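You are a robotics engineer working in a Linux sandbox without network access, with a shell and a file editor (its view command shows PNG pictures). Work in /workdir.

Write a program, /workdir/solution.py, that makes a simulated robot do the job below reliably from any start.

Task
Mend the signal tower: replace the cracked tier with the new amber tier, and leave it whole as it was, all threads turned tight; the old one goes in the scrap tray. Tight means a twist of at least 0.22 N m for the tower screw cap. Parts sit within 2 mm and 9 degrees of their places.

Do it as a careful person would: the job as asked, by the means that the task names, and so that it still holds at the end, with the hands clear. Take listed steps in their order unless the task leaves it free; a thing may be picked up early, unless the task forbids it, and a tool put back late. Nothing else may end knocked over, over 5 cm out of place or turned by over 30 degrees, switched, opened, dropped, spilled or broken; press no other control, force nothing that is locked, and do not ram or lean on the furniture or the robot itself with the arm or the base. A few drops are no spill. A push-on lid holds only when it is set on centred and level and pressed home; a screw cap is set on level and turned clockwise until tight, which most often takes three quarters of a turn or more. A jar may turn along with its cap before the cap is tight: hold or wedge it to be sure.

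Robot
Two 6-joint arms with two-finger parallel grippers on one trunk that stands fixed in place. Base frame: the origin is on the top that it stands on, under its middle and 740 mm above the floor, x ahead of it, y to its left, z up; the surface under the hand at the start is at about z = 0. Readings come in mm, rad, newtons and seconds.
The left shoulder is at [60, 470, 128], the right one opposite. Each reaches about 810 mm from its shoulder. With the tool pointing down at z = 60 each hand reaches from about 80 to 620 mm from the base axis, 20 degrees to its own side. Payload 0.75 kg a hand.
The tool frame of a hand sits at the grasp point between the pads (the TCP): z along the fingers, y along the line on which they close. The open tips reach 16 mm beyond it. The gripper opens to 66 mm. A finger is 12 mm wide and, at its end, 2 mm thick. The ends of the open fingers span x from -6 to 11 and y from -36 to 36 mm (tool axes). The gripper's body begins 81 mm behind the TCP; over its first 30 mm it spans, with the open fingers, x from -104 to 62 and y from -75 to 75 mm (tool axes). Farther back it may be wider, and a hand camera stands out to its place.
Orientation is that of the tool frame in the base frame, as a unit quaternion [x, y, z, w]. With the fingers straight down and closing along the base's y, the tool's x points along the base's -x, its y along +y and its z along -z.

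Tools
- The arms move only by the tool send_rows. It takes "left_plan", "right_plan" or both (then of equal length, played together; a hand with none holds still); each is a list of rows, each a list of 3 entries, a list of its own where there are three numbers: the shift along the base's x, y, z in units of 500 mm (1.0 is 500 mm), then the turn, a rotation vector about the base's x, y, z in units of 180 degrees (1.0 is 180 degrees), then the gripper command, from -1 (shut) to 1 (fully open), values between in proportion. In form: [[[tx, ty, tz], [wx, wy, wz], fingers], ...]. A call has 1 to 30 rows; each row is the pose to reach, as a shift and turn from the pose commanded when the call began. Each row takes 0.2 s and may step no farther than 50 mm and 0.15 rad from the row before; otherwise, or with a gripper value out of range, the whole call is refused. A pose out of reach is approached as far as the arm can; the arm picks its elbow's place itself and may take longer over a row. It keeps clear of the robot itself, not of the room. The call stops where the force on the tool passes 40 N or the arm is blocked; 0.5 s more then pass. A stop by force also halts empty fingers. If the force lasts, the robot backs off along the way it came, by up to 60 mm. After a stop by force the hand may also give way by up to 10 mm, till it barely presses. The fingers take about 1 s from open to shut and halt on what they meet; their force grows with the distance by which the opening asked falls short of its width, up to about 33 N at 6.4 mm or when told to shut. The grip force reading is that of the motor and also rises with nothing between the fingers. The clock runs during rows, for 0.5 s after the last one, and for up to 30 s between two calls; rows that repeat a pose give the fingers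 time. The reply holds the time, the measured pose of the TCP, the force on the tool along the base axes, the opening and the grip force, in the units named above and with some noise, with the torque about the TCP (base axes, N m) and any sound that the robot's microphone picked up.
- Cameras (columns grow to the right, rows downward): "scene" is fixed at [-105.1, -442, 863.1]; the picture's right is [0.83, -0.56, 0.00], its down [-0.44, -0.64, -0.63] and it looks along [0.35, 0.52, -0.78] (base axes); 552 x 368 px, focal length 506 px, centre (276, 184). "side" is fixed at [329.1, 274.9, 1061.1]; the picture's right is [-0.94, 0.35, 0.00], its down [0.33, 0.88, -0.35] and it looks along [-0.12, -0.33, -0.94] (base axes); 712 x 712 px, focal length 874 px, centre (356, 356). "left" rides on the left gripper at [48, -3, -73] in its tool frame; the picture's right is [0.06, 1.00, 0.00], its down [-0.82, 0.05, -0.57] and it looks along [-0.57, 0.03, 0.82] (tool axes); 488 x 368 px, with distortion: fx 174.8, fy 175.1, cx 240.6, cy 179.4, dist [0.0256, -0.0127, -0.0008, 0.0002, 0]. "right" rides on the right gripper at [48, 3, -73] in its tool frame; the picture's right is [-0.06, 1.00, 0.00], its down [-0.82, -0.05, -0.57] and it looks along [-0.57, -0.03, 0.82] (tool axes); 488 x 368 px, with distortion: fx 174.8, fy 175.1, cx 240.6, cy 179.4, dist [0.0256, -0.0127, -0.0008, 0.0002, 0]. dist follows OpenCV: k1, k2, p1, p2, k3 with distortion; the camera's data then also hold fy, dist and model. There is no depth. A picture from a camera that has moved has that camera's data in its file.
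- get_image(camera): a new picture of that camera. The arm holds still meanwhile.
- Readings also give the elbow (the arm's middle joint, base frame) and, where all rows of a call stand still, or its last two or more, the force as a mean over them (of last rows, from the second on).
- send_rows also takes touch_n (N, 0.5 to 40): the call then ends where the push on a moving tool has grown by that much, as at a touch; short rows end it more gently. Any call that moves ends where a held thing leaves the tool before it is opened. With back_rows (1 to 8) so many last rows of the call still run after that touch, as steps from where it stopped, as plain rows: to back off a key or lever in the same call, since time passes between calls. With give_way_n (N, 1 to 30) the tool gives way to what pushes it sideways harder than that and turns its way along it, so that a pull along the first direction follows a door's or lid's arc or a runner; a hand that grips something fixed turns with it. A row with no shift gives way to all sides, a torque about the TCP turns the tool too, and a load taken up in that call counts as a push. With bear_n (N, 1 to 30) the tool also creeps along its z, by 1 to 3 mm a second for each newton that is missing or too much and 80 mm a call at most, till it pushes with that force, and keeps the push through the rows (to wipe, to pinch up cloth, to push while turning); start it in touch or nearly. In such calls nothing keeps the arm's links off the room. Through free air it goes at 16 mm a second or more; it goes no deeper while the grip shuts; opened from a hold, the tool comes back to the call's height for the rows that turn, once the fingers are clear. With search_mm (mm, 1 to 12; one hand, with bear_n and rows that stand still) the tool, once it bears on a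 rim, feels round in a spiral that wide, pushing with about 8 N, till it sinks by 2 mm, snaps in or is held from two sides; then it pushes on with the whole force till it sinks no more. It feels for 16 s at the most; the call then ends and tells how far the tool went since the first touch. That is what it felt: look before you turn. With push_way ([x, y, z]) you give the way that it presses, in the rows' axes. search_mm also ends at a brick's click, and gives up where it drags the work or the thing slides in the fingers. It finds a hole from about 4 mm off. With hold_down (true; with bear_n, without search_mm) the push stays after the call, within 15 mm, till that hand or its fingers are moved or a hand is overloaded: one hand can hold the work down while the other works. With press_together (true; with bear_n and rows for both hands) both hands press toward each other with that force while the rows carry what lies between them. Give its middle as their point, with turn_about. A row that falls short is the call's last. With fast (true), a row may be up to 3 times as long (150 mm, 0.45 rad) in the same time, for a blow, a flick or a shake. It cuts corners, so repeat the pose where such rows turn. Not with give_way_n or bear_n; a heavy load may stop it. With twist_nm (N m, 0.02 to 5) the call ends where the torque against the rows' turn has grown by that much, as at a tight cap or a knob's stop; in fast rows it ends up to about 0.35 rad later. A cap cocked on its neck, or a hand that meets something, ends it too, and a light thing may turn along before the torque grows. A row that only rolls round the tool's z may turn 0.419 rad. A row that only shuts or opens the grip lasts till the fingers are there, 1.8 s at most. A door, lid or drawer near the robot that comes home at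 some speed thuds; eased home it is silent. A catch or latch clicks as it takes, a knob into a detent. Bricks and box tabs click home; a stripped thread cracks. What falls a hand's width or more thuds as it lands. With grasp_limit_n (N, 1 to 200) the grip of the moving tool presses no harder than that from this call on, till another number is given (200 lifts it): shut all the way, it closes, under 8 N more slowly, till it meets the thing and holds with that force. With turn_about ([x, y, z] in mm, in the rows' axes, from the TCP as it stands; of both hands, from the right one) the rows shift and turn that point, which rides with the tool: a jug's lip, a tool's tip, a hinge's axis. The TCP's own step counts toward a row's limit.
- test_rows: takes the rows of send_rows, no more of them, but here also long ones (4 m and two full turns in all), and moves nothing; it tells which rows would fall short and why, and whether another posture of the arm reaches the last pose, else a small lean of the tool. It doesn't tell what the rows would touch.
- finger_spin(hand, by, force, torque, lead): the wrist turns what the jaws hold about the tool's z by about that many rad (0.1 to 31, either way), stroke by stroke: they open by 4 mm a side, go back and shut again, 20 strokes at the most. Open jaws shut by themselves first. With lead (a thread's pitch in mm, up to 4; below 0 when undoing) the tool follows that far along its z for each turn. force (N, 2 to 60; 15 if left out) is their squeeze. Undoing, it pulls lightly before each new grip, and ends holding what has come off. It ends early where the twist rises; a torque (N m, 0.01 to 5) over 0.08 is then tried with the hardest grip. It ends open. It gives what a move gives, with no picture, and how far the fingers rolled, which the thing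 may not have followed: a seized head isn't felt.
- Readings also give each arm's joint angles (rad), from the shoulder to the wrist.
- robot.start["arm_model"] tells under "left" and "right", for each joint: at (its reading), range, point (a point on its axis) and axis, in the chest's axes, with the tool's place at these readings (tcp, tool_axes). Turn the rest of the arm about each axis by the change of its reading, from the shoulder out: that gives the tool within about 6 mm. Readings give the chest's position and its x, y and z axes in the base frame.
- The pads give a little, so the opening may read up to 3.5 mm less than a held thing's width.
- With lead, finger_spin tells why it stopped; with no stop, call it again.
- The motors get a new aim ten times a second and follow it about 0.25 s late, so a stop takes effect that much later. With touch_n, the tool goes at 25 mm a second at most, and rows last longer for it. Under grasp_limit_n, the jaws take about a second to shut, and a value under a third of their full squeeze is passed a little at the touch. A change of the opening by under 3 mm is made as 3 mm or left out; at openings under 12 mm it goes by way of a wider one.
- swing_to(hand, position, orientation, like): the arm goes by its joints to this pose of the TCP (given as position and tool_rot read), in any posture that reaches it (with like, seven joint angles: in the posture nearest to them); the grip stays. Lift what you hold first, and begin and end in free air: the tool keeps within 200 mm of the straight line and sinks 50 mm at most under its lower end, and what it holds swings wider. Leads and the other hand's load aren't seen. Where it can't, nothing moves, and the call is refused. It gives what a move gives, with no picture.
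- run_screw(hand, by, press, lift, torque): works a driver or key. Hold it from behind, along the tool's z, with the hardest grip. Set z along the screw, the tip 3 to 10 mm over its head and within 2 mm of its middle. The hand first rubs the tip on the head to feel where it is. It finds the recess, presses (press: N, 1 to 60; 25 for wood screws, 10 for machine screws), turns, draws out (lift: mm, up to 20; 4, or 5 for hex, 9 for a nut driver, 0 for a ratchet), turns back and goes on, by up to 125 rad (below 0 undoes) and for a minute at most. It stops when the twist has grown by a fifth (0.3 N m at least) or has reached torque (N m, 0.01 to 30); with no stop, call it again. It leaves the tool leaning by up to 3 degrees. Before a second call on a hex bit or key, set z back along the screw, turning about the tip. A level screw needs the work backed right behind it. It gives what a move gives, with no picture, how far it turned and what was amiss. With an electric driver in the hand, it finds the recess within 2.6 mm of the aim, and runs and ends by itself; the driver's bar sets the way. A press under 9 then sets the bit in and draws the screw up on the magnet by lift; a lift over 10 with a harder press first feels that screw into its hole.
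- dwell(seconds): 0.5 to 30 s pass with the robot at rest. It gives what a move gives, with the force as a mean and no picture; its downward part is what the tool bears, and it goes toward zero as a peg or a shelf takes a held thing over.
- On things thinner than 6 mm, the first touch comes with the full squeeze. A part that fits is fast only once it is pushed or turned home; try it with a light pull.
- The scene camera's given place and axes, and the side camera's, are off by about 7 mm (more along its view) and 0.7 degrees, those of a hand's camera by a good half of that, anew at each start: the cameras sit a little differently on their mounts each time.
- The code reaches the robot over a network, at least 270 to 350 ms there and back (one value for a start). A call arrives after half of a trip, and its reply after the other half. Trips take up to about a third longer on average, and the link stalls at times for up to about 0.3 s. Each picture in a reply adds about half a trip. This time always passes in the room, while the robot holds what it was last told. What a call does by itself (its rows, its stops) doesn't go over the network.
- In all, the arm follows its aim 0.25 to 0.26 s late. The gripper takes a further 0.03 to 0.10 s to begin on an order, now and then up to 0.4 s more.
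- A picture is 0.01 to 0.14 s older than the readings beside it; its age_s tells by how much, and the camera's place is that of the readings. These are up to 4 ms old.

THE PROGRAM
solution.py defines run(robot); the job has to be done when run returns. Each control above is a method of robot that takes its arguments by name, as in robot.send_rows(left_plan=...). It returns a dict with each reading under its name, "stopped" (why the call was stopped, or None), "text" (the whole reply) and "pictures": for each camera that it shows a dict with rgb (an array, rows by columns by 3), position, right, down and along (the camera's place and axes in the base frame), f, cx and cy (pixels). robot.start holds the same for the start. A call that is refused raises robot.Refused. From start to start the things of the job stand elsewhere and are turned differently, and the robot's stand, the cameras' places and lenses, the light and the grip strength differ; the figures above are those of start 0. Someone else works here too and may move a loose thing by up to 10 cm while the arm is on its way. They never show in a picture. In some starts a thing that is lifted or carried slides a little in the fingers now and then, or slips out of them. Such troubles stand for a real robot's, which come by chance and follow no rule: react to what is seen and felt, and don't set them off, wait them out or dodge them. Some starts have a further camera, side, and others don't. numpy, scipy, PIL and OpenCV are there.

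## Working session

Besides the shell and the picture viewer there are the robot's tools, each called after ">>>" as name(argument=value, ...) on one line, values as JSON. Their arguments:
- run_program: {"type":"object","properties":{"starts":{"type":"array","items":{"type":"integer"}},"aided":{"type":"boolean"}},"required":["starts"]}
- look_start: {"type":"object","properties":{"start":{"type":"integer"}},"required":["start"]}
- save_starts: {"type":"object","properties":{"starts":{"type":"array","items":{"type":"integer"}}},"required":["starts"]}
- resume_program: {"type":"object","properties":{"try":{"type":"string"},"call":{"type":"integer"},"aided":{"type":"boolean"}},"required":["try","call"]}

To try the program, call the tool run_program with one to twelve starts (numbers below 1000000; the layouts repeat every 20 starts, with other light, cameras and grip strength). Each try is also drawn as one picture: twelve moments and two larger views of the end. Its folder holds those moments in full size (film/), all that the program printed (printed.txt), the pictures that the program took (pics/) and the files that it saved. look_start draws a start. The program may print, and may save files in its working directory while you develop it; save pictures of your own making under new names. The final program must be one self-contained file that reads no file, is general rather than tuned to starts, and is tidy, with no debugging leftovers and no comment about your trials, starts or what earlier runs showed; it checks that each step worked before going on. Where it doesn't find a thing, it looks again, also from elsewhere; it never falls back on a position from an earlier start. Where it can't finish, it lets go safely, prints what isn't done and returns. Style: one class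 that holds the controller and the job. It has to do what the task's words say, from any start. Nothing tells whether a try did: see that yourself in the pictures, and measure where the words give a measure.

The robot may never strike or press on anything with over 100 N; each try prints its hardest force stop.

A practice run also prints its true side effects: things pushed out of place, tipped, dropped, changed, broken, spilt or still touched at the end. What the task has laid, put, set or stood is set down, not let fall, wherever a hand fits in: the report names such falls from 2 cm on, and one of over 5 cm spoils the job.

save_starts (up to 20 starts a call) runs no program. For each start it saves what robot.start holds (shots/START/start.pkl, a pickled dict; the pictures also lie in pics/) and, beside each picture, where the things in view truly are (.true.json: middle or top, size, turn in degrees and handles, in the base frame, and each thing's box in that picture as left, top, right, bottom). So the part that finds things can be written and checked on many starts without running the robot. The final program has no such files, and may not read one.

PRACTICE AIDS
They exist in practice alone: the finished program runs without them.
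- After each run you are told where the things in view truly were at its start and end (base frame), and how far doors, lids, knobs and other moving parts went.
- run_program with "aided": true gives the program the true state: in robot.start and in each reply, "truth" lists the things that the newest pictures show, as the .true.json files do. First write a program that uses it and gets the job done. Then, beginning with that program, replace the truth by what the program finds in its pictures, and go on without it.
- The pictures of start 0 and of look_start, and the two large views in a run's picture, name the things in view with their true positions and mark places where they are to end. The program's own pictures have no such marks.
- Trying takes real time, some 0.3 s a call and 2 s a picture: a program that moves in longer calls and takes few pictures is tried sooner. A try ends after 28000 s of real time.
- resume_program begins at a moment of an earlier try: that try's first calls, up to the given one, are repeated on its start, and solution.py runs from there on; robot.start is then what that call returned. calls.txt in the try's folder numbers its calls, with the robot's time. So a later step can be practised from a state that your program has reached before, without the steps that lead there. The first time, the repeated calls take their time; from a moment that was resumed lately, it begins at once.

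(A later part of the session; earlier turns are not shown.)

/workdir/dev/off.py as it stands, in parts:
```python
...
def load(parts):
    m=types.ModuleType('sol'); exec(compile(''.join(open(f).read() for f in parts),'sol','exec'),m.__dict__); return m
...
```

```bash
cd /workdir && cat dev/src/f_plan.py
```

```text
    # ------------------------------------------------------------------ surveying the table

    def set_up(self):
        """Find the tower, and calibrate both arms on it."""
        for arm in self.arms.values():
            self.park(arm)
        self.tower = self.find_tower([self.look(camera) for camera in [*self.fixed_cameras, *HANDS]])
        if self.tower is None:
            self.tower = self.find_tower(self.look_around())
        if self.tower is None:
            raise RuntimeError("the tower is not to be seen")
        for arm in self.arms.values():
            self.park(arm)
            self.sight_tower(self.look(arm.name), 70)
        for arm in self.arms.values():
            for slant, height in ((-40, 300), (40, 270), (0, 290), (-70, 290), (70, 290)):
                if len(arm.sightings) < 3:
                    yaw = bearing(self.tower[:3, 3] - arm.shoulder) + arm.side * slant * DEG
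                    self.travel(arm, pointing_down(self.tower[:3, 3] + circle(-100, height, yaw), yaw))
                    self.sight_tower(self.look(arm.name), 25 if arm.sightings else 50)
            if len(arm.sightings) < 2:
                raise RuntimeError(f"the {arm.name} camera cannot make out the tower")

    def look_around(self):
        """Views of the table from further places."""
        views = []
        for arm in self.arms.values():
            for x, y, yaw in ((330, 220, 140), (260, 100, 180), (150, 260, 30), (230, 330, -120)):
                self.travel(arm, pointing_down((x, arm.side * y, 330), -arm.side * yaw * DEG, 8 * DEG))
                views.append(self.look(arm.name))
        return views

    def survey(self, thorough=False):
        """With the hands aside, look with every camera; map the bare table and find the tray."""
        views = self.look_around() if thorough else []
        for arm in self.arms.values():
            if not arm.parked:
                self.park(arm)
        for camera in HANDS:
            views.append(self.look(camera))
            self.sight_tower(views[-1], 15)
        for camera, pose in self.fixed_cameras.items():
            view = self.look(camera)
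            if pose is not None or self.sight_tower(view, 35):
                views.append(view)
        self.bare = np.any([self.bare_table(view) for view in views], axis=0)
        self.views = views
        tray = self.find_tray(views)
        if tray is not None:
            self.tray = tray
        elif self.tray is None and thorough:
            raise RuntimeError("the scrap tray is not to be seen")
        elif self.tray is None:
            self.survey(thorough=True)

    def shows_on_rod(self, name):
        seat = self.seat(name)
        points = circle(12, seat + 8, YAWS[::4]) if name == "cap" else self.band(seat + 2)
        scores = [self.match(view, [(points, COLOUR[name], True)], self.tower[:3, 3]) for view in self.views]
        return np.sort(scores)[-2:].mean() > 0.4

    def search_table(self, name):
        """The likeliest place of a loose part in the survey's views, and its score."""
        scores = self.agreed_scores([self.match(view, self.part_pattern(name), GRID) for view in self.views])
        bare = np.float32(self.bare)
        scores *= 1 - cv2.blur(bare, (7, 7))
        scores *= self.distances(self.tower[:3, 3]) > 2 * RADIUS
        if name == "cap":
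            scores *= ramp(cv2.blur(bare, (33, 33)), 0.15, 0.5) * (self.distances(np.zeros(3)) > 65)
        for other, pose in self.poses.items():
            if other != name and other not in self.stack and COLOUR[other] == COLOUR[name]:
                scores *= self.distances(pose[:3, 3]) > 40
        for place in self.false_leads:
            scores *= 1 - 0.7 * (self.distances(place) < 25)
        if name in self.poses:
            scores *= 1 - 0.4 * ramp(self.distances(self.poses[name][:3, 3]), 20, 250)
        return self.peak(scores)

    def locate(self, name):
        """Tell whether a part is on the tower, in the tray or on the table, and note its pose."""
        for thorough in (False, True):
            if thorough or not self.views:
                self.survey(thorough)
            below = self.stack[:LEVEL[name]]
            vacant = len(below) == LEVEL[name] and self.stack[len(below):] in ([], [name])
            if vacant and self.shows_on_rod(name):
                self.stack, self.poses[name] = below + [name], self.seat_pose(name)
                return "tower"
            if vacant:
                self.stack = below
            place, score = self.search_table(name)
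            if score > 0.2:
                in_tray = self.beyond_tray(place) < -10
                yaw = bearing(self.poses[name][:3, 0]) if name in self.poses else 0
                self.poses[name] = upright(place + in_tray * TRAY_FLOOR * UP, yaw)
                return "tray" if in_tray else "table"
        raise RuntimeError(f"the {name} part is not to be seen")

    def seat_pose(self, name):
        return self.tower @ upright(self.seat(name) * UP, self.key or 0)

    # ------------------------------------------------------------------ planning

    @staticmethod
    def signed_distance(taken):
        outside, inside = (cv2.distanceTransform(np.uint8(cells), cv2.DIST_L2, 5) for cells in (~taken, taken))
        return CELL * np.minimum(outside - inside, 100)

    def map_room(self, name):
        """For each cell, the distance to the low things, to the tall ones and to anything at all.

        Wide patches that are not bare, such as the leaning leaflet, count as tall.
        """
        def wider_than(width, cells):
            disc = cv2.getStructuringElement(cv2.MORPH_ELLIPSE, (width // CELL | 1,) * 2)
            return cv2.morphologyEx(np.uint8(cells), cv2.MORPH_OPEN, disc) > 0

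        labels = cv2.connectedComponents(np.uint8(~wider_than(20, ~self.bare)), connectivity=4)[1]
        taken = labels != 1 + np.argmax(np.bincount(labels.ravel(), minlength=2)[1:])
        known = ((self.beyond_tray(GRID) < 25) | (self.distances(self.tower[:3, 3]) < 80)
                 | (self.distances(self.poses[name][:3, 3]) < 55) | (self.distances(np.zeros(3)) < 70))
        low = wider_than(28, taken & ~known)
        return SimpleNamespace(low=self.signed_distance(low), tall=self.signed_distance(wider_than(100, low)),
                               free=self.signed_distance(taken | known))

    def clearance(self, room, tools, at_tower):
        """The least distance between the hand, at each tool pose, and what stands around."""
        points = HAND_POINTS @ np.swapaxes(tools[..., :3, :3], -1, -2) + tools[..., None, :3, 3]
        x, y, z = np.moveaxis(points, -1, 0)
        cells = np.clip(np.round((points - GRID[0, 0])[..., :2] / CELL).astype(int), 0, np.array(GRID.shape[:2]) - 1)
        cells = cells[..., 0], cells[..., 1]
        gaps = [np.maximum(room.low[cells] + 12, z - 50), room.tall[cells] + 12 + 0.6 * z,
                np.maximum(np.abs(self.beyond_tray(points)), z - TRAY[2]),
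                np.maximum(np.hypot(x, y) - 48, z - 100), np.hypot(x + 0.3 * np.maximum(z - 90, 0), y) - 30]
        if not at_tower:
            off_axis = np.hypot(x - self.tower[0, 3], y - self.tower[1, 3])
            gaps += [np.maximum(off_axis - RADIUS, z - self.stack_top()), np.maximum(off_axis - 4, z - ROD_TOP)]
        return np.min(gaps, axis=(0, -1))

    @staticmethod
    def viewpoints(tools):
        """For grasps, the poses above and a little behind them from which the part is measured."""
        poses = tools.copy()
        poses[..., :3, 3] += 58 * UP + 25 * np.cross(UP, unit(tools[..., :3, 1] * [1, 1, 0]))
        return poses

    def effort(self, arm, room, name, tools, at_tower):
        """How awkward it is for an arm to take or leave a part at each tool pose; infinite if impossible."""
        lifted = tools.copy()
        lifted[..., 2, 3] += ROD_TOP + 6 - self.seat(name) if at_tower else 15
        stretch, heading = self.stretch(arm, lifted), np.abs(self.heading(arm, tools))
        lean = np.arccos(np.clip(-tools[..., 2, 2], -1, 1))
        room_left = np.minimum(*(self.clearance(room, poses, at_tower) for poses in (tools, self.viewpoints(tools))))
        cost = (6 * ramp(stretch, 0.93, 0.99) ** 2 + 100 * np.maximum(stretch - MAX_STRETCH, 0)
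                + 12 * ramp(-room_left, -32, -5) ** 2 + ramp(heading, 60 * DEG, MAX_HEADING) ** 2
                + (lean / (26 * DEG)) ** 2)
        possible = ((stretch < (1.02 if name == "cap" and at_tower else MAX_STRETCH)) & (heading < MAX_HEADING)
                    & (room_left > 5) & (lean * np.cos(heading) > -12 * DEG) & (arm.side * tools[..., 1, 3] > -140))
        return np.where(possible, cost, np.inf)

    def spots(self, room):
        """Free places on the table to stand a part on, with what speaks against each."""
        places, free = GRID[::5, ::5].reshape(-1, 3), room.free[::5, ::5].ravel()
        away = np.linalg.norm(places - self.tower[:3, 3], axis=1)
        cost = 4 * ramp(-free, -90, -45) ** 2 + (away / 200) ** 2 + 2 * ramp(-places[:, 0], -100, 0)
        best = np.argsort(np.where(free > 42, cost, np.inf))[:min(160, np.sum(free > 42))]
        if not len(best):
            raise RuntimeError("there is no free place on the table")
        return places[best], cost[best]

    @staticmethod
    def grasps(name, places, turned=0.0):
        """Tool poses on a part at each place, for all yaws and leans."""
        leans = LEANS[:1] if name == "cap" else LEANS
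        tools = np.array([[pointing_down(GRASP_HEIGHT[name] * UP, yaw + turned, lean) for lean in leans] for yaw in YAWS])
        tools = np.tile(tools, np.shape(places)[:-1] + (1, 1, 1, 1))
        tools[..., :3, 3] += np.asarray(places)[..., None, None, :]
        return tools

    def plan(self, name, target):
        """The next leg of a part's way: the arm, its grasp and the part's goal.

        A part that one grasp cannot bring to its target is first stood on the table, turned as suits.
        """
        arms, room, source = list(self.arms.values()), self.map_room(name), self.poses[name]

        def efforts(tools, at_tower):
            return np.array([self.effort(arm, room, name, tools, at_tower) for arm in arms])

        end = moved(self.tray, TRAY_FLOOR * UP) if target == "tray" else self.seat_pose(name)
        twist = bearing(end[:3, 0]) - bearing(source[:3, 0])
        tools = self.grasps(name, source[:3, 3])
        takes = efforts(tools, name in self.stack)
        leaves = efforts(self.grasps(name, end[:3, 3], twist), target != "tray")
        if name == "cap" or target == "tray":
            chosen, leaves = np.argmin(leaves, 1), np.broadcast_to(leaves.min(1, keepdims=True), leaves.shape)
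        else:
            chosen = None
        places, drawbacks = self.spots(room)
        stops = efforts(self.grasps(name, places), False)
        stops = np.stack([np.roll(stops, -steps, 2) for steps in range(len(YAWS))]).transpose(2, 0, 1, 3, 4)
        detours = (stops + takes).min((2, 3, 4)) + (stops + leaves).min((2, 3, 4)) + drawbacks[:, None]
        if target != "table" and (takes + leaves).min() < detours.min() + 5:
            side, yaw, lean = np.unravel_index(np.argmin(takes + leaves), takes.shape)
            goal = end if chosen is None else moved(end, 0, (YAWS[chosen[side, lean]] - YAWS[yaw]) * UP)
        elif np.isfinite(detours.min()):
            spot, steps = np.unravel_index(np.argmin(detours), detours.shape)
            side, yaw, lean = np.unravel_index(np.argmin(stops[spot, steps] + takes), takes.shape)
            goal, target = upright(places[spot], bearing(source[:3, 0]) + YAWS[steps]), "table"
        else:
            raise RuntimeError(f"no arm can bring the {name} part where it belongs")
        return SimpleNamespace(arm=arms[side], grasp=np.linalg.inv(source) @ tools[yaw, lean], goal=goal, target=target)

    def handy_spot(self, arm):
        """A pose on the table where the arm can stand the part that it holds."""
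        room = self.map_room(arm.held)
        places, drawbacks = self.spots(room)
        goals = np.array([[upright(place, yaw) for yaw in YAWS] for place in places])
        costs = self.effort(arm, room, arm.held, goals @ np.linalg.inv(arm.grip), False) + drawbacks[:, None]
        if not np.isfinite(costs.min()):
            raise RuntimeError(f"there is no place in reach for the {arm.held} part")
        return goals[np.unravel_index(np.argmin(costs), costs.shape)]
```

```bash
cd /workdir && cat dev/src/g_job.py; cat dev/harness.py; cat dev/build.sh dev/brief.sh
```

```text
    # ------------------------------------------------------------------ taking and leaving parts

    def inspect(self, arm, name, grasp):
        """Measure a standing part from close by, and note its pose."""
        self.travel_near(arm, self.viewpoints(self.poses[name] @ grasp))
        view = self.look(arm.name)
        if name in self.stack:
            self.sight_tower(view, 10)
            guess, spread = self.seat_pose(name), [1, 1, 5, 0.4 * DEG, 0.4 * DEG, 1e-4]
            shifts = np.arange(-3, 14)[:, None] * UP
        else:
            guess, spread = self.poses[name], [15, 15, 2.5, 0.7 * DEG, 0.7 * DEG, 1e-4]
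            shifts = np.mgrid[-18:19:1.5, -18:19:1.5, -4:5:4].reshape(3, -1).T
        fit = self.register(view, self.part_outline(name), guess, spread, shifts)
        key = 0 if name == "cap" else self.key_yaw(view, fit.pose)
        if fit.quality < 0.45 or key is None:
            self.false_leads.append(guess[:3, 3])
            raise RuntimeError(f"the {name} part is not where it was")
        self.poses[name] = upright(fit.pose[:3, 3], bearing(fit.pose[:3, 0]) + key)
        if name in self.stack and self.key is None and name != "cap":
            self.key = wrap(bearing(self.poses[name][:3, 0]) - bearing(self.tower[:3, 0]))

    def travel_near(self, arm, goal):
        """Go to a pose, directly where the hand is over the same part already."""
        miss = gap(goal, self.tool(arm))
        if np.linalg.norm(miss[:2]) > 45 or np.linalg.norm(miss[3:]) > 20 * DEG:
            return self.travel(arm, goal)
        if miss[2] > 10:
            self.move(arm, at_height(self.tool(arm), goal[2, 3]))
        self.move(arm, goal)

    def close_on(self, arm, name, tool):
        self.settle(arm, tool)
        self.grip(arm, -1)
        if not 48 < self.reading(arm, "grip_width") < 57:
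            raise RuntimeError(f"the fingers did not close on the {name} part")

    def take(self, arm, name, grasp):
        """Grip a measured part and lift it clear."""
        pose = self.poses[name]
        tool = pose @ grasp
        self.move(arm, moved(tool, (HEIGHT[name] + 30 - GRASP_HEIGHT[name]) * UP))
        self.move(arm, tool, 10)
        self.close_on(arm, name, tool)
        arm.grip = np.linalg.inv(self.tool(arm)) @ pose
        on_rod = name in self.stack
        if on_rod and name == "cap":
            self.unscrew(arm, pose)
        arm.held = name
        if on_rod:
            self.stack.remove(name)
            self.move(arm, self.holding(arm, at_height(self.tool(arm) @ arm.grip, ROD_TOP + 6)), 8, free=False)
        self.rise(arm)

    @staticmethod
    def holding(arm, pose):
        """The tool pose that has the held part at pose."""
        return pose @ np.linalg.inv(arm.grip)

    def let_go(self, arm, name):
        self.poses[name] = upright((self.tool(arm) @ arm.grip)[:3, 3], bearing((self.tool(arm) @ arm.grip)[:3, 0]))
        arm.held = None
        self.grip(arm, 1)

    def stand(self, arm, goal):
        """Lower the held part till it stands at goal, and let go."""
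        self.travel_near(arm, self.holding(arm, moved(goal, 45 * UP)))
        self.look(arm.name)
        self.move(arm, self.holding(arm, moved(goal, 9 * UP)), 10)
        arm.drag = self.push(arm)
        self.feel(arm, self.holding(arm, moved(goal, -8 * UP)))
        self.let_go(arm, arm.held)
        self.rise(arm)

    def put_on_table(self, arm, goal):
        for _ in range(4):
            self.travel(arm, at_height(self.holding(arm, goal), 160))
            view = self.look(arm.name)
            footprint = self.distances(goal[:3, 3]) < RADIUS + 12
            seen = footprint & (self.sample(view.open, self.project(view, GRID)) > 0.99)
            if np.sum(self.bare_table(view) & seen) >= 0.6 * seen.sum():
                break
            self.bare &= ~footprint
            goal = self.handy_spot(arm)
        self.stand(arm, goal)

    def put_in_tray(self, arm, goal):
        for _ in range(4):
            goal = frame(self.tray[:3, 3] + TRAY_FLOOR * UP, goal[:3, :3])
            self.travel(arm, self.viewpoints(at_height(self.holding(arm, goal), TRAVEL_HEIGHT)))
            tray = self.find_tray([self.look(arm.name)])
            if tray is None:
                self.survey()
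                continue
            self.tray = tray
            if np.linalg.norm(tray[:2, 3] - goal[:2, 3]) < 25:
                return self.stand(arm, frame(tray[:3, 3] + TRAY_FLOOR * UP, goal[:3, :3]))
        raise RuntimeError("the scrap tray is not where it was")

    def foot(self, arm):
        """The height of the held part's foot."""
        return (self.tool(arm) @ arm.grip)[2, 3]

    def sight_both(self, arm):
        """Measure the held part and the tower in one picture."""
        view = self.look(arm.name)
        if not view.grip_seen:
            raise RuntimeError(f"the {arm.held} part sits badly in the fingers")
        self.sight_tower(view, 10)

    def thread_on_rod(self, arm, goal):
        """Bring the held part's hole over the rod and onto it."""
        def tool_for(foot):
            return self.holding(arm, frame(self.tower[:3, 3] + foot * UP, goal[:3, :3]))

        self.travel(arm, tool_for(ROD_TOP + 26))
        self.sight_both(arm)
        self.move(arm, tool_for(ROD_TOP + 10), 10)
        arm.drag = self.push(arm)
        self.sight_both(arm)
        self.settle(arm, tool_for(ROD_TOP + 5))
        entered = ROD_TOP - (3 if arm.held == "cap" else 8)
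        for search in (False, True):
            if search:
                down = (-self.read_pose(arm)[:3, :3] @ self.tool(arm)[2, :3]).tolist()
                self.send(arm, [arm.command] * 3, bear_n=8, search_mm=5, push_way=down)
                arm.command = self.read_pose(arm)
            if self.feel(arm, tool_for(ROD_TOP - 12)) > 2:
                self.sight_both(arm)
            if self.foot(arm) < entered:
                return
        raise RuntimeError(f"the {arm.held} part did not find the rod")

    def put_on_tower(self, arm, goal):
        """Put the held part on the rod and home, and check that it sits."""
        name = arm.held
        self.thread_on_rod(arm, goal)
        if name == "cap":
            self.screw_tight(arm)
        else:
            seat = frame(self.seat_pose(name)[:3, 3], goal[:3, :3])
            self.move(arm, self.holding(arm, moved(seat, 14 * UP)), 6, free=False)
            arm.drag = min(self.push(arm), arm.drag + 4)
            self.feel(arm, self.holding(arm, moved(seat, -8 * UP)))
        self.let_go(arm, name)
        self.stack.append(name)
        self.inspect(arm, name, np.linalg.inv(arm.grip))
        miss = gap(self.poses[name], self.seat_pose(name))
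        if abs(miss[2]) > 2.5 or (name != "cap" and abs(miss[5]) > 4 * DEG):
            raise RuntimeError(f"the {name} part does not sit home")

    # ------------------------------------------------------------------ the cap's thread

    def regrip_cap(self, arm, heading, foot):
        """Open, roll to a heading and grip the cap anew, in its middle."""
        self.grip(arm, 1)
        self.roll(arm, heading - self.heading(arm, self.tool(arm)))
        cap = upright(self.tower[:3, 3] + foot * UP, 0)
        yaw = bearing(self.tool(arm)[:3, 1]) - np.pi / 2
        self.close_on(arm, "cap", pointing_down(cap[:3, 3] + GRASP_HEIGHT["cap"] * UP, yaw))
        arm.grip = np.linalg.inv(self.tool(arm)) @ cap

    def unscrew(self, arm, pose):
        """Turn the cap anticlockwise, stroke by stroke, till a light pull lifts it."""
        foot = pose[2, 3]
        for _ in range(9):
            angle = MAX_HEADING - self.heading(arm, self.tool(arm))
            gain = THREAD_PITCH * angle / (2 * np.pi)
            self.roll(arm, angle, -gain)
            foot = min(foot + gain, self.seat("cap") + 3)
            if self.feel(arm, moved(self.tool(arm), 8 * UP)) < 4:
                return
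            self.regrip_cap(arm, -MAX_HEADING, foot)
        raise RuntimeError("the cap does not come off")

    def twist(self, arm):
        """The torque that resists a clockwise turn."""
        return self.reading(arm, "wrist_torque")[2]

    def screw_tight(self, arm):
        """Turn the cap clockwise till it is snug, then on in small steps till it is tight."""
        arm.held, foot, running = None, self.seat("cap") + 3, []
        angle = min(120 * DEG, self.heading(arm, self.tool(arm)) + MAX_HEADING)
        for _ in range(9):
            stopped = self.roll(arm, -angle, THREAD_PITCH * angle / (2 * np.pi), twist_nm=0.15)
            if stopped:
                break
            running.append(self.twist(arm))
            foot = max(foot - THREAD_PITCH * angle / (2 * np.pi), self.seat("cap"))
            self.regrip_cap(arm, MAX_HEADING, foot)
            angle = 2 * MAX_HEADING
        else:
            raise RuntimeError("the cap does not take the thread")
        self.regrip_cap(arm, 60 * DEG, self.seat("cap"))
        friction = np.clip(min(running, default=0.07), 0.03, 0.15)
        for _ in range(30):
            self.roll(arm, -3 * DEG)
            if self.twist(arm) - friction > TIGHT:
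                return
        raise RuntimeError("the cap does not get tight")

    # ------------------------------------------------------------------ the job

    def carry_once(self, name, target):
        """Take a part and make one leg of its way. Tells where it was left."""
        for _ in range(3):
            plan, before = self.plan(name, target), self.poses[name]
            self.inspect(plan.arm, name, plan.grasp)
            change = gap(self.poses[name], before)
            if np.linalg.norm(change[:3]) < 12 and abs(change[5]) < 8 * DEG:
                break
        else:
            raise RuntimeError(f"the {name} part keeps moving")
        self.take(plan.arm, name, plan.grasp)
        put = {"table": self.put_on_table, "tray": self.put_in_tray, "tower": self.put_on_tower}[plan.target]
        put(plan.arm, plan.goal)
        return plan.target

    def bring(self, name, target):
        """Bring a part to the table, the tray or the tower, trying again after each mishap."""
        trouble, self.false_leads = None, []
        for _ in range(8):
            try:
                if self.locate(name) == target and target != "tower":
                    return
                if self.carry_once(name, target) == "tower":
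                    return
            except (RuntimeError, self.robot.Refused) as error:
                trouble = error
                print(f"Trying again: {error}.")
                self.free_hands()
        raise RuntimeError(trouble or f"the {name} part does not get to the {target}")

    def free_hands(self):
        """Stand down whatever is held, open the hands and lift them."""
        self.views = []
        for arm in self.arms.values():
            for action in (self.unload, self.withdraw):
                try:
                    action(arm)
                except (RuntimeError, self.robot.Refused) as error:
                    print(f"While freeing the {arm.name} hand: {error}.")

    def unload(self, arm):
        if arm.held:
            self.put_on_table(arm, self.handy_spot(arm))

    def withdraw(self, arm):
        if not arm.parked:
            arm.held = None
            self.grip(arm, 1)
            self.park(arm)

    def mend(self):
        steps = [("cap", "table", "unscrew the cap"), ("red", "table", "lift off the red tier"),
                 ("cracked", "tray", "lay the cracked tier in the scrap tray"),
                 ("amber", "tower", "fit the new amber tier"), ("red", "tower", "put the red tier back"),
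                 ("cap", "tower", "screw the cap on tight")]
        try:
            self.set_up()
            self.locate("amber")
            while steps:
                self.bring(*steps[0][:2])
                steps.pop(0)
        except (RuntimeError, self.robot.Refused) as error:
            print(f"Stopped: {error}. Not done: {'; '.join(step[2] for step in steps)}.")
        self.free_hands()
        if not steps:
            print("The tower is mended, its cap is tight and the cracked tier is in the scrap tray.")


def run(robot):
    TowerMender(robot).mend()


# ---- development harness
import pickle, time as _time, traceback, functools
np.set_printoptions(precision=1, suppress=True, linewidth=220)
_OUT = open('out.txt', 'w'); _D = {'depth': 0, 'n': 0, 'truth': {}, 'fit': 0}; _REC = []
def L(*a): print('  ' * _D['depth'] + ' '.join(str(x) for x in a), file=_OUT, flush=True)
class _Proxy:
    def __init__(s, robot):
        s.r = robot; s.Refused = robot.Refused; s.start = dict(robot.start); s.start['pictures'] = dict(s.start['pictures'])
        if NOSIDE: s.start['pictures'].pop('side', None)
        for t in robot.start.get('truth') or []: _D['truth'][t['name']] = t
    def __getattr__(s, k):
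        f = getattr(s.r, k)
        def call(**kw):
            _D['n'] += 1
            r = f(**kw)
            for t in r.get('truth') or []: _D['truth'][t['name']] = t
            _D['t'] = r.get('time', _D.get('t'))
            _REC.append((k, kw, {a: b for a, b in r.items()}))
            opts = {a: b for a, b in kw.items() if a in ('twist_nm', 'search_mm', 'touch_n', 'bear_n')}
            if r.get('stopped') or opts: L('#', _D['n'], k, opts, 'STOP' if r.get('stopped') else '', r.get('stopped'), '|', ' '.join(l for l in r['text'].split('\n') if not l.startswith(('left_', 'right_', 'chest', 'time')))[:300])
            else:
                extra = [l for l in r['text'].split('\n') if 'sound' in l.lower() or 'heard' in l.lower()]
                if extra: L('#', _D['n'], 'SOUND', extra)
            return r
        return call
_N = {'cap': 'tower screw cap', 'red': 'red tier', 'cracked': 'cracked tier', 'amber': 'amber tier', 'green': 'green tier'}
def _tr(name):
    t = _D['truth'].get(_N[name])
    return '' if t is None else f"TRUE {t['centre'][:2]} z{t['foot_top_z'][0]} key{(t['yaw'] - 90 + 180) % 360 - 180:.0f} tilt{t['tilt']}"
def _p(P): return f"{P[:3, 3]} yaw{np.degrees(bearing(P[:3, 0])):.1f} tilt{np.degrees(np.arccos(min(1, abs(P[2, 2])))):.1f}"
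def _st(m, arm):
    T = m.tool(arm)
    return f"{arm.name[0]} {T[:3, 3]} h{np.degrees(m.heading(arm, T)):.0f} l{np.degrees(np.arccos(min(1, -T[2, 2]))):.1f} s{m.stretch(arm, T):.3f} F{m.reading(arm, 'contact_force')} Tz{m.reading(arm, 'wrist_torque')[2]:.2f} w{m.reading(arm, 'grip_width'):.1f}"
def _wrap(name, after=None, nest=True):
    f = getattr(TowerMender, name)
    def g(m, *a, **kw):
        words = ' '.join(x if isinstance(x, str) else x.name for x in a if isinstance(x, str) or hasattr(x, 'shoulder'))
        if nest: L(f"> {name} {words} #{_D['n']} t{_D.get('t') or 0:.0f}"); _D['depth'] += 1
        try: r = f(m, *a, **kw)
        except Exception as e:
            if nest: L('EXC', repr(e))
            raise
        finally: _D['depth'] -= nest
        if after: L(' ' if nest else '', name, after(m, r, *a, **kw))
        return r
    setattr(TowerMender, name, g)
def _draw(m, v, pose, outline, txt):
    e = outline(carry(np.linalg.inv(pose), v.pose[:3, 3])); u = m.project(v, carry(pose, e[:, :3])); size = 300
    c = (u.min(0) + u.max(0)) / 2; h = max(np.ptp(u, axis=0)) / 2 + 8; k = size / (2 * h)
    A = np.array([[k, 0, -k * (c[0] - h)], [0, k, -k * (c[1] - h)]])
    im = cv2.warpAffine(np.clip(255 * (v.image[..., ::-1] / 255) ** .75, 0, 255).astype(np.uint8), A, (size, size), flags=cv2.INTER_CUBIC)
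    for p, o in zip(u, m.sample(v.open, u)): cv2.circle(im, tuple(((A @ np.r_[p, 1]) * 8).astype(int).tolist()), 8, (255, 255, 0) if o > .99 else (255, 0, 255), -1, cv2.LINE_AA, 3)
    cv2.putText(im, txt, (3, size - 6), 0, .45, (0, 255, 255), 1, cv2.LINE_AA)
    cv2.imwrite(f"fit{_D['fit']:03d}.jpg", im); _D['fit'] += 1
def _reg(m, r, view, outline, guess, *a, **kw):
    _draw(m, view, r.pose, outline, f"{_D['fit']} #{_D['n']} {view.camera} q{r.quality:.2f}")
    d = gap(r.pose, guess)
    return f"f{_D['fit'] - 1} {view.camera} {getattr(outline, '__name__', '')[:5]} q{r.quality:.2f} d{d[:3]} {np.degrees(d[3:])}"
def _miss(m, r, arm, goal, *a, **kw):
    d = gap(goal, m.tool(arm)); return f"#{_D['n']} {_st(m, arm)} miss{d[:3]}{np.degrees(d[3:])}" + (f" left {r:.1f} drag {arm.drag:.1f}" if r is not None else '')
for _n in ('set_up', 'survey', 'bring', 'take', 'stand', 'put_on_table', 'put_in_tray', 'put_on_tower', 'thread_on_rod', 'unscrew', 'screw_tight', 'free_hands'): _wrap(_n)
_wrap('inspect', lambda m, r, arm, name, *a: f"{_p(m.poses[name])} {_tr(name)} tower {m.tower[:2, 3]}")
_wrap('register', _reg, False)
for _n in ('move', 'settle', 'feel'): _wrap(_n, _miss, False)
_wrap('roll', lambda m, r, arm, angle, *a, **kw: f"#{_D['n']} {np.degrees(angle):.0f} {_st(m, arm)}", False)
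_wrap('grip', lambda m, r, arm, f: f"#{_D['n']} {f} {_st(m, arm)}", False)
_wrap('locate', lambda m, r, name: f"{name} {r} {_p(m.poses[name])} {_tr(name)}", False)
_wrap('search_table', lambda m, r, name: f"{name} {r[0]} {r[1]:.2f}", False)
_wrap('find_tray', lambda m, r, v: 'None' if r is None else _p(r), False)
_wrap('key_yaw', lambda m, r, *a: 'None' if r is None else f"{np.degrees(wrap(r)):.1f}", False)
_wrap('check_held', lambda m, r, arm, view: f"{view.grip_seen} grip {arm.grip[:3, 3]} -> {_p(m.tool(arm) @ arm.grip)} {_tr(arm.held)}", False)
_wrap('plan', lambda m, r, name, t: f"{name} {r.arm.name} -> {r.target} {_p(r.goal)} from {_p(m.poses[name] @ r.grasp)}", False)
def run(robot):
    t0 = _time.process_time()
    try: TowerMender(_Proxy(robot)).mend()
    except Exception: traceback.print_exc(file=_OUT); print(traceback.format_exc()[-600:])
    print(f"calls {_D['n']} t {_D.get('t')} cpu {_time.process_time() - t0:.0f}")
    pickle.dump((robot.start, _REC), open('log.pkl', 'wb'))
cd /workdir
cat dev/src/[a-g]_*.py > solution.py
if [ "$1" != final ]; then echo "NOSIDE = ${1:-0}" >> solution.py; cat dev/harness.py >> solution.py; fi
python3 -m py_compile solution.py && wc -l solution.py
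# brief.sh run [from-pattern]
f=$(ls -d /workdir/runs/$1*)/out.txt
awk -v p="$2" 'p==""||$0~p{on=1} on' $f | grep -v -E '^ +(move|key_yaw|find_tray|search_table) |> survey|> (take|stand|put_on_tower)' | sed -E 's/^ +//; s/\[ +/[/g; s/ +\]/]/g; s/ +/ /g; s/register/reg/; s/<lamb|outli/part/' | cut -c1-${3:-170}
```

```bash
cd /workdir && ls runs | tail -12; ls runs/023_start3; bash dev/brief.sh 023_start3 | grep -n -E 'bring|EXC|plan|locate|inspect|STOP|SOUND' | cut -c1-200
```

```text
020_start116
020_start117
020_start118
020_start119
021_start0
022_start0
023_start1
023_start2
023_start3
023_start4
023_start5
023_start9
calls.txt
film
film.png
fit000.jpg
fit001.jpg
fit002.jpg
fit003.jpg
fit004.jpg
fit005.jpg
fit006.jpg
fit007.jpg
fit008.jpg
fit009.jpg
fit010.jpg
fit011.jpg
fit012.jpg
fit013.jpg
fit014.jpg
fit015.jpg
fit016.jpg
fit017.jpg
fit018.jpg
fit019.jpg
fit020.jpg
fit021.jpg
fit022.jpg
fit023.jpg
fit024.jpg
fit025.jpg
fit026.jpg
fit027.jpg
fit028.jpg
fit029.jpg
fit030.jpg
fit031.jpg
fit032.jpg
fit033.jpg
fit034.jpg
fit035.jpg
fit036.jpg
fit037.jpg
fit038.jpg
fit039.jpg
fit040.jpg
fit041.jpg
fit042.jpg
fit043.jpg
fit044.jpg
fit045.jpg
fit046.jpg
fit047.jpg
fit048.jpg
fit049.jpg
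fit050.jpg
fit051.jpg
fit052.jpg
fit053.jpg
fit054.jpg
fit055.jpg
fit056.jpg
fit057.jpg
fit058.jpg
fit059.jpg
fit060.jpg
fit061.jpg
log.pkl
out.txt
pics
printed.txt
solution.py
13:locate amber table [256. -52. 0.] yaw0.0 tilt0.0 TRUE [247.0, -53.0] z0.0 key115 tilt0
14:> bring cap table #26 t44
15:locate cap tower [127.5 -48. 168.] yaw-179.4 tilt0.0 TRUE [120.0, -50.0] z168.0 key-180 tilt0
16:plan cap right -> table [120. -220. 0.] yaw-179.4 tilt0.0 from [127.5 -48. 191.] yaw-75.0 tilt0.0
17:> inspect right cap #26 t44
20:inspect [127.1 -48.7 168.] yaw-179.5 tilt0.0 TRUE [120.0, -50.0] z168.0 key-180 tilt0 tower [127.1 -48.7]
59:locate cap table [128. -220. 0.] yaw-179.7 tilt0.0 TRUE [113.0, -223.0] z0.0 key-59 tilt0
60:> bring red table #105 t220
61:locate red tower [128. -48.9 122.] yaw-179.5 tilt0.0 TRUE [120.0, -50.0] z122.0 key-180 tilt0
62:plan red right -> table [340. -160. 0.] yaw-179.5 tilt0.0 from [128. -48.9 156.] yaw-150.0 tilt0.0
63:> inspect right red #105 t220
66:inspect [127.3 -49. 123.4] yaw-178.7 tilt0.0 TRUE [120.0, -50.0] z122.0 key-180 tilt0 tower [127.8 -48.7]
78:locate red table [344. -156. 0.] yaw-179.5 tilt0.0 TRUE [332.0, -160.0] z0.0 key179 tilt0
79:> bring cracked tray #133 t269
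80:locate cracked tower [128. -50.4 82.] yaw-178.6 tilt0.0 TRUE [120.0, -50.0] z82.0 key-180 tilt0
81:plan cracked left -> tray [172. 180. 4.] yaw-114.0 tilt0.0 from [128. -50.4 116.] yaw105.0 tilt12.0
82:> inspect left cracked #133 t269
85:inspect [126.7 -49.8 82.8] yaw178.7 tilt0.0 TRUE [120.0, -50.0] z82.0 key-180 tilt0 tower [126.9 -50.7]
97:locate cracked tray [180. 192. 4.] yaw-113.8 tilt0.0 TRUE [172.0, 189.0] z4.0 key-113 tilt0
98:> bring amber tower #163 t323
99:locate amber table [256. -52. 0.] yaw0.0 tilt0.0 TRUE [247.0, -53.0] z0.0 key115 tilt0
100:plan amber right -> tower [127.2 -50.1 82.] yaw-178.8 tilt0.0 from [256. -52. 34.] yaw135.0 tilt0.0
101:> inspect right amber #163 t323
103:inspect [252.5 -52.5 1.7] yaw115.8 tilt0.0 TRUE [247.0, -53.0] z0.0 key115 tilt0 tower [127.2 -50.1]
104:plan amber right -> tower [127.2 -50.1 82.] yaw-178.8 tilt0.0 from [252.5 -52.5 35.7] yaw-150.0 tilt0.0
105:> inspect right amber #166 t336
107:inspect [252.8 -52.5 1.3] yaw116.7 tilt0.0 TRUE [247.0, -53.0] z0.0 key115 tilt0 tower [127.2 -50.1]
121:> inspect right amber #207 t404
124:inspect [127.7 -50.6 83.4] yaw-179.4 tilt0.0 TRUE [120.0, -50.0] z82.0 key179 tilt0 tower [127.6 -50.]
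125:> bring red tower #210 t407
128:locate red table [344. -156. 0.] yaw-179.5 tilt0.0 TRUE [332.0, -160.0] z0.0 key179 tilt0
129:plan red right -> tower [127.4 -50.6 122.] yaw-178.5 tilt0.0 from [344. -156. 34.] yaw-150.0 tilt0.0
130:> inspect right red #216 t414
132:EXC RuntimeError('the red part is not where it was')
137:locate red table [396. -84. 0.] yaw-179.5 tilt0.0 TRUE [385.0, -90.0] z0.0 key178 tilt0
138:plan red right -> tower [127.9 -50.6 122.] yaw-178.6 tilt0.0 from [396. -84. 34.] yaw-105.0 tilt0.0
139:> inspect right red #226 t433
141:inspect [392.5 -90.8 1.1] yaw179.3 tilt0.0 TRUE [385.0, -90.0] z0.0 key178 tilt0 tower [127.9 -50.6]
156:# 253 send_rows {'bear_n': 8, 'search_mm': 5} STOP stopped in row 3 (right hand): it sank and bears again, or is held from two sides; the commanded pose is now the measur
160:> inspect right red #287 t540
163:inspect [127.5 -50.8 123.5] yaw-178.2 tilt0.0 TRUE [120.0, -50.0] z122.0 key-180 tilt0 tower [127.6 -50.4]
164:> bring cap tower #290 t543
167:locate cap table [128. -220. 0.] yaw-179.7 tilt0.0 TRUE [113.0, -223.0] z0.0 key-59 tilt0
168:plan cap right -> tower [127.2 -49.2 168.] yaw-163.5 tilt0.0 from [128. -220. 23.] yaw-165.0 tilt0.0
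169:> inspect right cap #296 t550
171:inspect [121.1 -223. 0.1] yaw-179.7 tilt0.0 TRUE [113.0, -223.0] z0.0 key-59 tilt0 tower [127.2 -49.2]
214:# 359 send_rows {'twist_nm': 0.15} STOP stopped in row 11 (right hand): the torque grew by the amount asked; the commanded pose is now the measured one | right joints all
222:> inspect right cap #364 t704
225:inspect [126.9 -49.6 168.3] yaw-178.5 tilt0.0 TRUE [120.0, -50.0] z168.0 key-41 tilt0 tower [127. -49.4]
```

```bash
cd /workdir && for s in 4 5; do echo == $s; bash dev/brief.sh 023_start$s | grep -n -E 'bring|EXC|plan|STOP|SOUND' | cut -c1-160; done
```

```text
== 4
14:> bring cap table #26 t45
16:plan cap right -> table [280. -260. 0.] yaw-179.5 tilt0.0 from [326.3 -98.6 191.] yaw180.0 tilt0.0
54:> bring red table #101 t196
56:plan red right -> table [200. 20. 0.] yaw-179.6 tilt0.0 from [325.6 -99.5 156.] yaw-165.0 tilt0.0
73:> bring cracked tray #130 t245
75:plan cracked left -> tray [380. 136. 4.] yaw-135.0 tilt0.0 from [326.3 -99.3 116.] yaw120.0 tilt36.0
107:EXC RuntimeError('the scrap tray is not where it was')
120:plan cracked left -> tray [380. 136. 4.] yaw-150.0 tilt0.0 from [200. 140. 34.] yaw75.0 tilt0.0
124:plan cracked left -> tray [380. 136. 4.] yaw-135.0 tilt0.0 from [200.9 137.7 36.5] yaw75.0 tilt0.0
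140:> bring amber tower #221 t397
142:plan amber right -> tower [325.8 -99.1 82.] yaw-179.9 tilt0.0 from [132. -136. 34.] yaw-15.0 tilt0.0
146:plan amber right -> tower [325.8 -99.1 82.] yaw-179.9 tilt0.0 from [133.7 -134.9 36.6] yaw180.0 tilt0.0
167:> bring red tower #262 t474
171:plan red right -> tower [325. -99.3 122.] yaw179.9 tilt0.0 from [204. 24. 34.] yaw-150.0 tilt0.0
192:> bring cap tower #306 t543
196:plan cap right -> tower [325.3 -99.2 168.] yaw-180.0 tilt0.0 from [280. -256. 23.] yaw-180.0 tilt0.0
242:# 370 send_rows {'twist_nm': 0.15} STOP stopped in row 11 (right hand): the torque grew by the amount asked; the commanded pose is now the measured one | ri
== 5
14:> bring cap table #26 t44
16:plan cap left -> table [200. 180. 0.] yaw-179.9 tilt0.0 from [316. 50.3 191.] yaw75.0 tilt0.0
54:> bring red table #95 t192
56:plan red left -> table [240. -100. 0.] yaw164.6 tilt0.0 from [316.7 50.6 156.] yaw105.0 tilt12.0
73:> bring cracked tray #132 t255
75:plan cracked left -> tray [376. 284. 4.] yaw171.0 tilt0.0 from [315.4 50.7 116.] yaw180.0 tilt0.0
92:> bring amber tower #162 t307
94:plan amber left -> tower [315.9 50.6 82.] yaw177.5 tilt0.0 from [168. 24. 34.] yaw45.0 tilt0.0
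98:plan amber left -> tower [315.9 50.6 82.] yaw177.5 tilt0.0 from [165. 21.4 34.9] yaw60.0 tilt0.0
119:> bring red tower #206 t381
123:plan red left -> tower [315.7 51.4 122.] yaw177.3 tilt0.0 from [240. -100. 34.] yaw105.0 tilt12.0
141:# 241 send_rows {'bear_n': 8, 'search_mm': 5} STOP stopped in row 3 (left hand): it sank and bears again, or is held from two sides; the commanded pose is n
143:EXC RuntimeError('the red part did not find the rod')
144:EXC RuntimeError('the red part did not find the rod')
157:plan red left -> tower [316. 50.7 122.] yaw177.5 tilt0.0 from [164. 20. 34.] yaw105.0 tilt0.0
178:> bring cap tower #333 t583
182:plan cap left -> tower [316.3 51.1 168.] yaw-77.5 tilt0.0 from [200. 184. 23.] yaw75.0 tilt0.0
228:# 403 send_rows {'twist_nm': 0.15} STOP stopped in row 9 (left hand): the torque grew by the amount asked; the commanded pose is now the measured one | left
```

```bash
cd /workdir && cat runs/023_start3/printed.txt; bash dev/brief.sh 023_start3 'bring red tower' | head -45
```

```text
Trying again: the red part is not where it was.
The tower is mended, its cap is tight and the cracked tier is in the scrap tray.
calls 370 t 714.0 cpu 29
> bring red tower #210 t407
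reg f37 left tower q0.75 d[-1.7 -8.1 -4.8] [-0.3 -0.5 -0.6]
reg f38 right tower q0.83 d[0.4 -0.4 -3.1] [-1.2 -0.1 0.3]
locate red table [344. -156. 0.] yaw-179.5 tilt0.0 TRUE [332.0, -160.0] z0.0 key179 tilt0
plan red right -> tower [127.4 -50.6 122.] yaw-178.5 tilt0.0 from [344. -156. 34.] yaw-150.0 tilt0.0
> inspect right red #216 t414
reg f39 right part q0.04 d[6.7 15.3 0.4] [-0. -0. 0.]
EXC RuntimeError('the red part is not where it was')
> free_hands #219 t424
grip #220 1 r [322.2 -168.8 92.8] h-19 l0.3 s0.712 F[0.3 1. 4.] Tz0.01 w65.8
reg f40 left tower q0.75 d[-1.8 -7.8 -3.9] [-0.2 -0.2 -1.1]
reg f41 right tower q0.85 d[-0.4 -0.1 -2.1] [-1.1 -0.1 0.5]
locate red table [396. -84. 0.] yaw-179.5 tilt0.0 TRUE [385.0, -90.0] z0.0 key178 tilt0
plan red right -> tower [127.9 -50.6 122.] yaw-178.6 tilt0.0 from [396. -84. 34.] yaw-105.0 tilt0.0
> inspect right red #226 t433
reg f42 right part q0.87 d[-3.5 -6.8 1.1] [0.1 -0. -0.]
inspect [392.5 -90.8 1.1] yaw179.3 tilt0.0 TRUE [385.0, -90.0] z0.0 key178 tilt0 tower [127.9 -50.6]
settle #232 r [392.4 -90.5 35.7] h25 l0.1 s0.851 F[-2.8 -1.4 1.9] Tz0.06 w65.8 miss[0.1 -0.4 -0.6][-0.1 -0. -0.2]
grip #233 -1 r [392.6 -91.9 35.3] h25 l0.4 s0.852 F[-7.3 -7.1 2.] Tz-0.04 w52.8
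> thread_on_rod right #234 t453
reg f43 right part q0.76 d[0.9 -0.5 0.8] [0.1 0. 0.]
check_held True grip [-0.2 -0.1 35.] -> [129.6 -52. 202.3] yaw-178.5 tilt0.3 TRUE [122.0, -50.0] z201.0 key-180 tilt0
reg f44 right tower q0.75 d[0.4 -0.1 -1.] [-0.3 0.2 0.2]
reg f45 right part q0.75 d[0.3 0.1 0.1] [-0. -0. -0.]
check_held True grip [0. -0.1 35.] -> [129.3 -50.8 184.1] yaw-178.5 tilt0.2 TRUE [123.0, -49.0] z182.0 key-180 tilt0
reg f46 right tower q0.72 d[-0.3 -0.8 -1.] [-0.2 0.1 0.2]
settle #245 r [128.1 -49.8 217.5] h-5 l0.4 s0.851 F[0.7 4.2 0.7] Tz-0.03 w52.8 miss[-0.4 -0.2 -0.5][0.1 0.1 -0.1]
feel #251 r [129. -50.8 213.7] h-5 l0.7 s0.842 F[2.3 11.1 9.6] Tz0.03 w52.8 miss[-1.3 0.8 -13.7][-0.9 -0.1 0.3] left 13.7 drag 4.5
reg f47 right part q0.76 d[-0.1 0.1 -0.1] [0. 0. 0.]
check_held True grip [-0.1 0. 35.] -> [128.8 -50.4 178.8] yaw-178.9 tilt0.9 TRUE [122.0, -49.0] z177.0 key179 tilt1
reg f48 right tower q0.77 d[-0.2 -0.1 -0.9] [-0.1 0. 0.]
# 253 send_rows {'bear_n': 8, 'search_mm': 5} STOP stopped in row 3 (right hand): it sank and bears again, or is held from two sides; the commanded pose is now the measur
feel #275 r [126.8 -50.8 203.] h-6 l0.1 s0.834 F[-2.2 -12.4 -6.7] Tz0.07 w52.8 miss[1.1 0.5 -3.1][-0.4 0.2 0.2] left -3.1 drag 4.5
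feel #286 r [126.8 -50.6 157.8] h-5 l0.6 s0.797 F[-3.9 -3.8 17.3] Tz0.01 w52.8 miss[1.1 0.4 -8.9][-0.2 -0.4 -0.1] left 8.9 drag 7.2
grip #287 1 r [126.9 -50.7 157.8] h-5 l0.6 s0.797 F[-0.3 -1.6 -1.4] Tz-0.02 w65.8
> inspect right red #287 t540
reg f49 right tower q0.79 d[0.1 -0.1 2.1] [0.1 -0.1 -0.5]
reg f50 right part q0.82 d[-0.1 -0.4 1.5] [0.3 -0. -0.]
inspect [127.5 -50.8 123.5] yaw-178.2 tilt0.0 TRUE [120.0, -50.0] z122.0 key-180 tilt0 tower [127.6 -50.4]
> bring cap tower #290 t543
reg f51 left tower q0.76 d[0.3 0. 2.8] [-0.1 -0.3 -1.1]
reg f52 right tower q0.82 d[0.5 -0.5 -2.9] [-1. -0.3 0.4]
locate cap table [128. -220. 0.] yaw-179.7 tilt0.0 TRUE [113.0, -223.0] z0.0 key-59 tilt0
plan cap right -> tower [127.2 -49.2 168.] yaw-163.5 tilt0.0 from [128. -220. 23.] yaw-165.0 tilt0.0
> inspect right cap #296 t550
```

View /workdir/runs/023_start3/film.png

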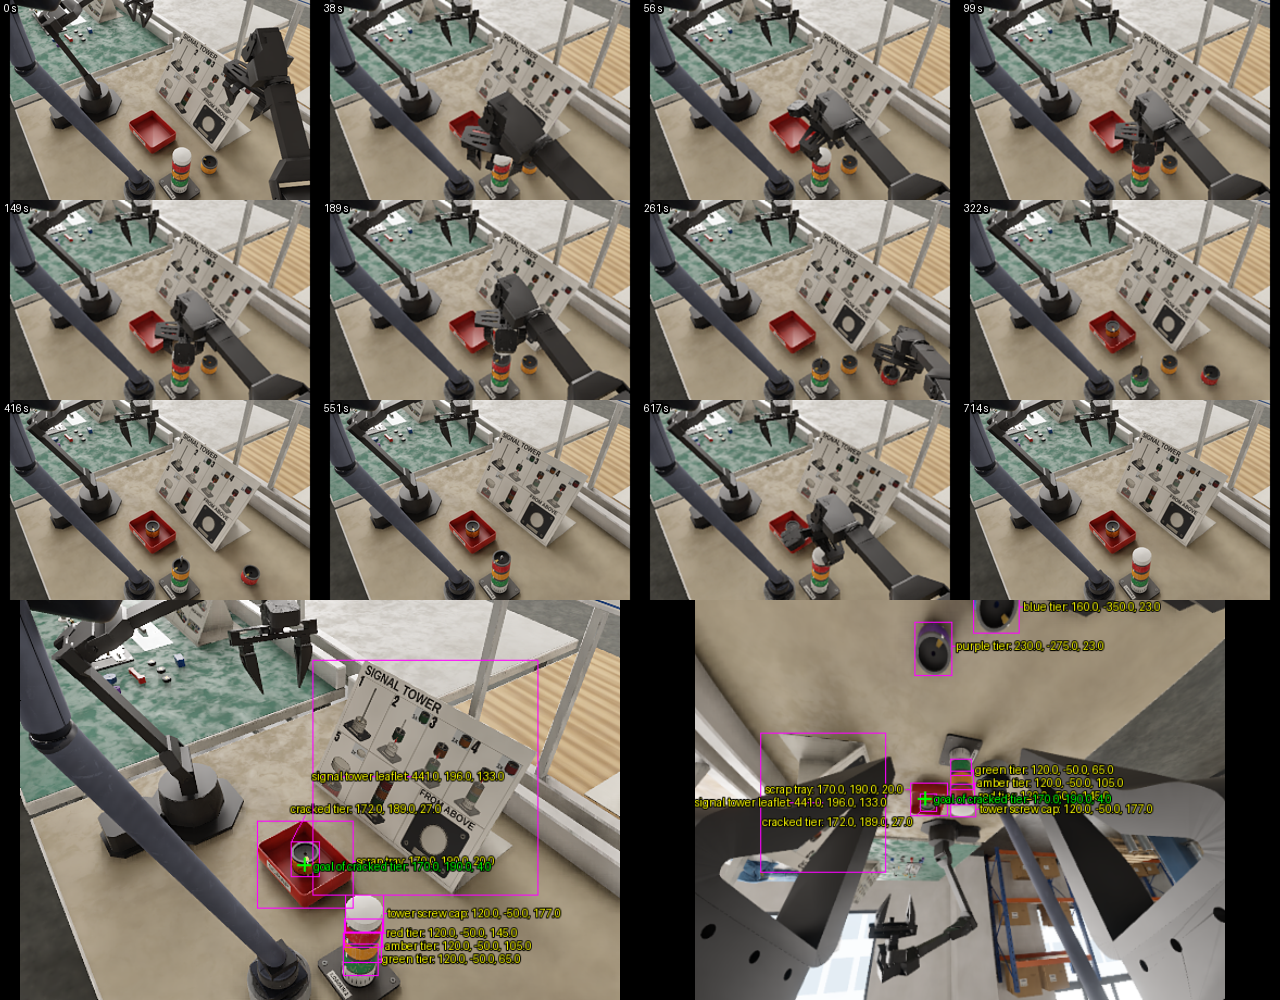

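```bash
cd /workdir && cat > dev/track.py <<'EOF'
import sys, pickle, numpy as np
run, name = sys.argv[1], sys.argv[2]
start, rec = pickle.load(open(f'/workdir/runs/{run}/log.pkl','rb'))
last=None
for i,(k,kw,r) in enumerate([('start',{},start)]+rec):
    for t in r.get('truth') or []:
        if name in t['name']:
            cur=(tuple(t['centre']),t['yaw'],t['tilt'])
            if cur!=last: print(i,k,r.get('time'),cur,'L',r.get('left_position'),'R',r.get('right_position'))
            last=cur
EOF
python3 dev/track.py 023_start3 leaflet; sed -n 1,14p runs/023_start3/out.txt | cut -c1-200
```

```text
0 start 0.0 ((415.0, 193.0, 133.0), -92.0, 0) L [300.3, 469.6, 331.7] R [267.3, -114.2, 335.7]
228 send_rows 442.7 ((417.0, 193.0, 133.0), -91.0, 0) L [226.6, 340.9, 325.1] R [381.5, -113.2, 95.8]
230 send_rows 444.5 ((427.0, 195.0, 133.0), -89.0, 0) L [226.6, 340.9, 325.1] R [387.3, -93.6, 79.0]
231 send_rows 446.5 ((439.0, 196.0, 133.0), -85.0, 0) L [226.6, 340.9, 325.1] R [388.0, -96.5, 38.3]
232 send_rows 447.8 ((440.0, 196.0, 133.0), -85.0, 0) L [226.6, 340.9, 325.1] R [387.0, -98.1, 36.5]
233 send_rows 449.2 ((441.0, 196.0, 133.0), -85.0, 0) L [226.6, 340.9, 325.1] R [387.2, -99.5, 36.1]
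> set_up  #0 t0
   register f0 left <lamb q0.74 d[ 2.   1.7 -0.2] [-0.  0.  0.]
   register f1 right <lamb q0.94 d[1.1 0.9 1.7] [ 0. -0. -0.]
   move #6 l [229.2 340.1 330. ] h-88 l21.8 s0.717 F[-5.   0.6 -7.2] Tz0.12 w66.0 miss[ 0.8 -0.1 -0. ][-0.1  0.3 -0.2]
   register f2 left tower q0.87 d[-24.4  13.5  -7. ] [ 0.4 -0.7 -4.9]
   move #9 r [ 230.  -340.8  330.6] h98 l21.7 s0.729 F[-4.2 -0.1 -6.6] Tz-0.12 w66.0 miss[ 0.   0.8 -0.6][0.2 0.2 0. ]
   register f3 right tower q0.89 d[18.7 -8.9 -2.8] [-1.1  1.9  5.4]
   move #12 l [181.1  38.1 296.8] h-49 l0.5 s0.960 F[-2.9 14.5 -9.8] Tz0.01 w66.0 miss[-2.3  1.1  3.2][-0.5  0.1  0.2]
   register f4 left tower q0.85 d[13.5  7.6 -9.4] [1.4 0.1 0. ]
   move #14 l [ 50.7  20.2 268.5] h48 l0.3 s0.931 F[ 0.1 -3.3  2.6] Tz-0.06 w66.0 miss[1.3 1.1 1.5][-0.1 -0.3  0. ]
   register f5 left tower q0.84 d[ 2.4  1.4 -2.5] [ 0.4 -0.4  0.7]
   move #16 l [227.7 341.1 330.9] h-89 l21.9 s0.716 F[-4.3 -0.1 -5.9] Tz0.10 w66.0 miss[ 2.3 -1.1 -0.9][0.  0.5 0.2]
   move #18 r [ 177.9 -133.9  298.8] h50 l0.1 s0.849 F[-2.3 -8.8 -7.4] Tz0.02 w66.0 miss[-1.8  1.1  1.2][ 0.1 -0.   0.2]
   register f6 right tower q0.82 d[ 2.6 -9.   1.2] [ 0.1  0.7 -0.2]
```

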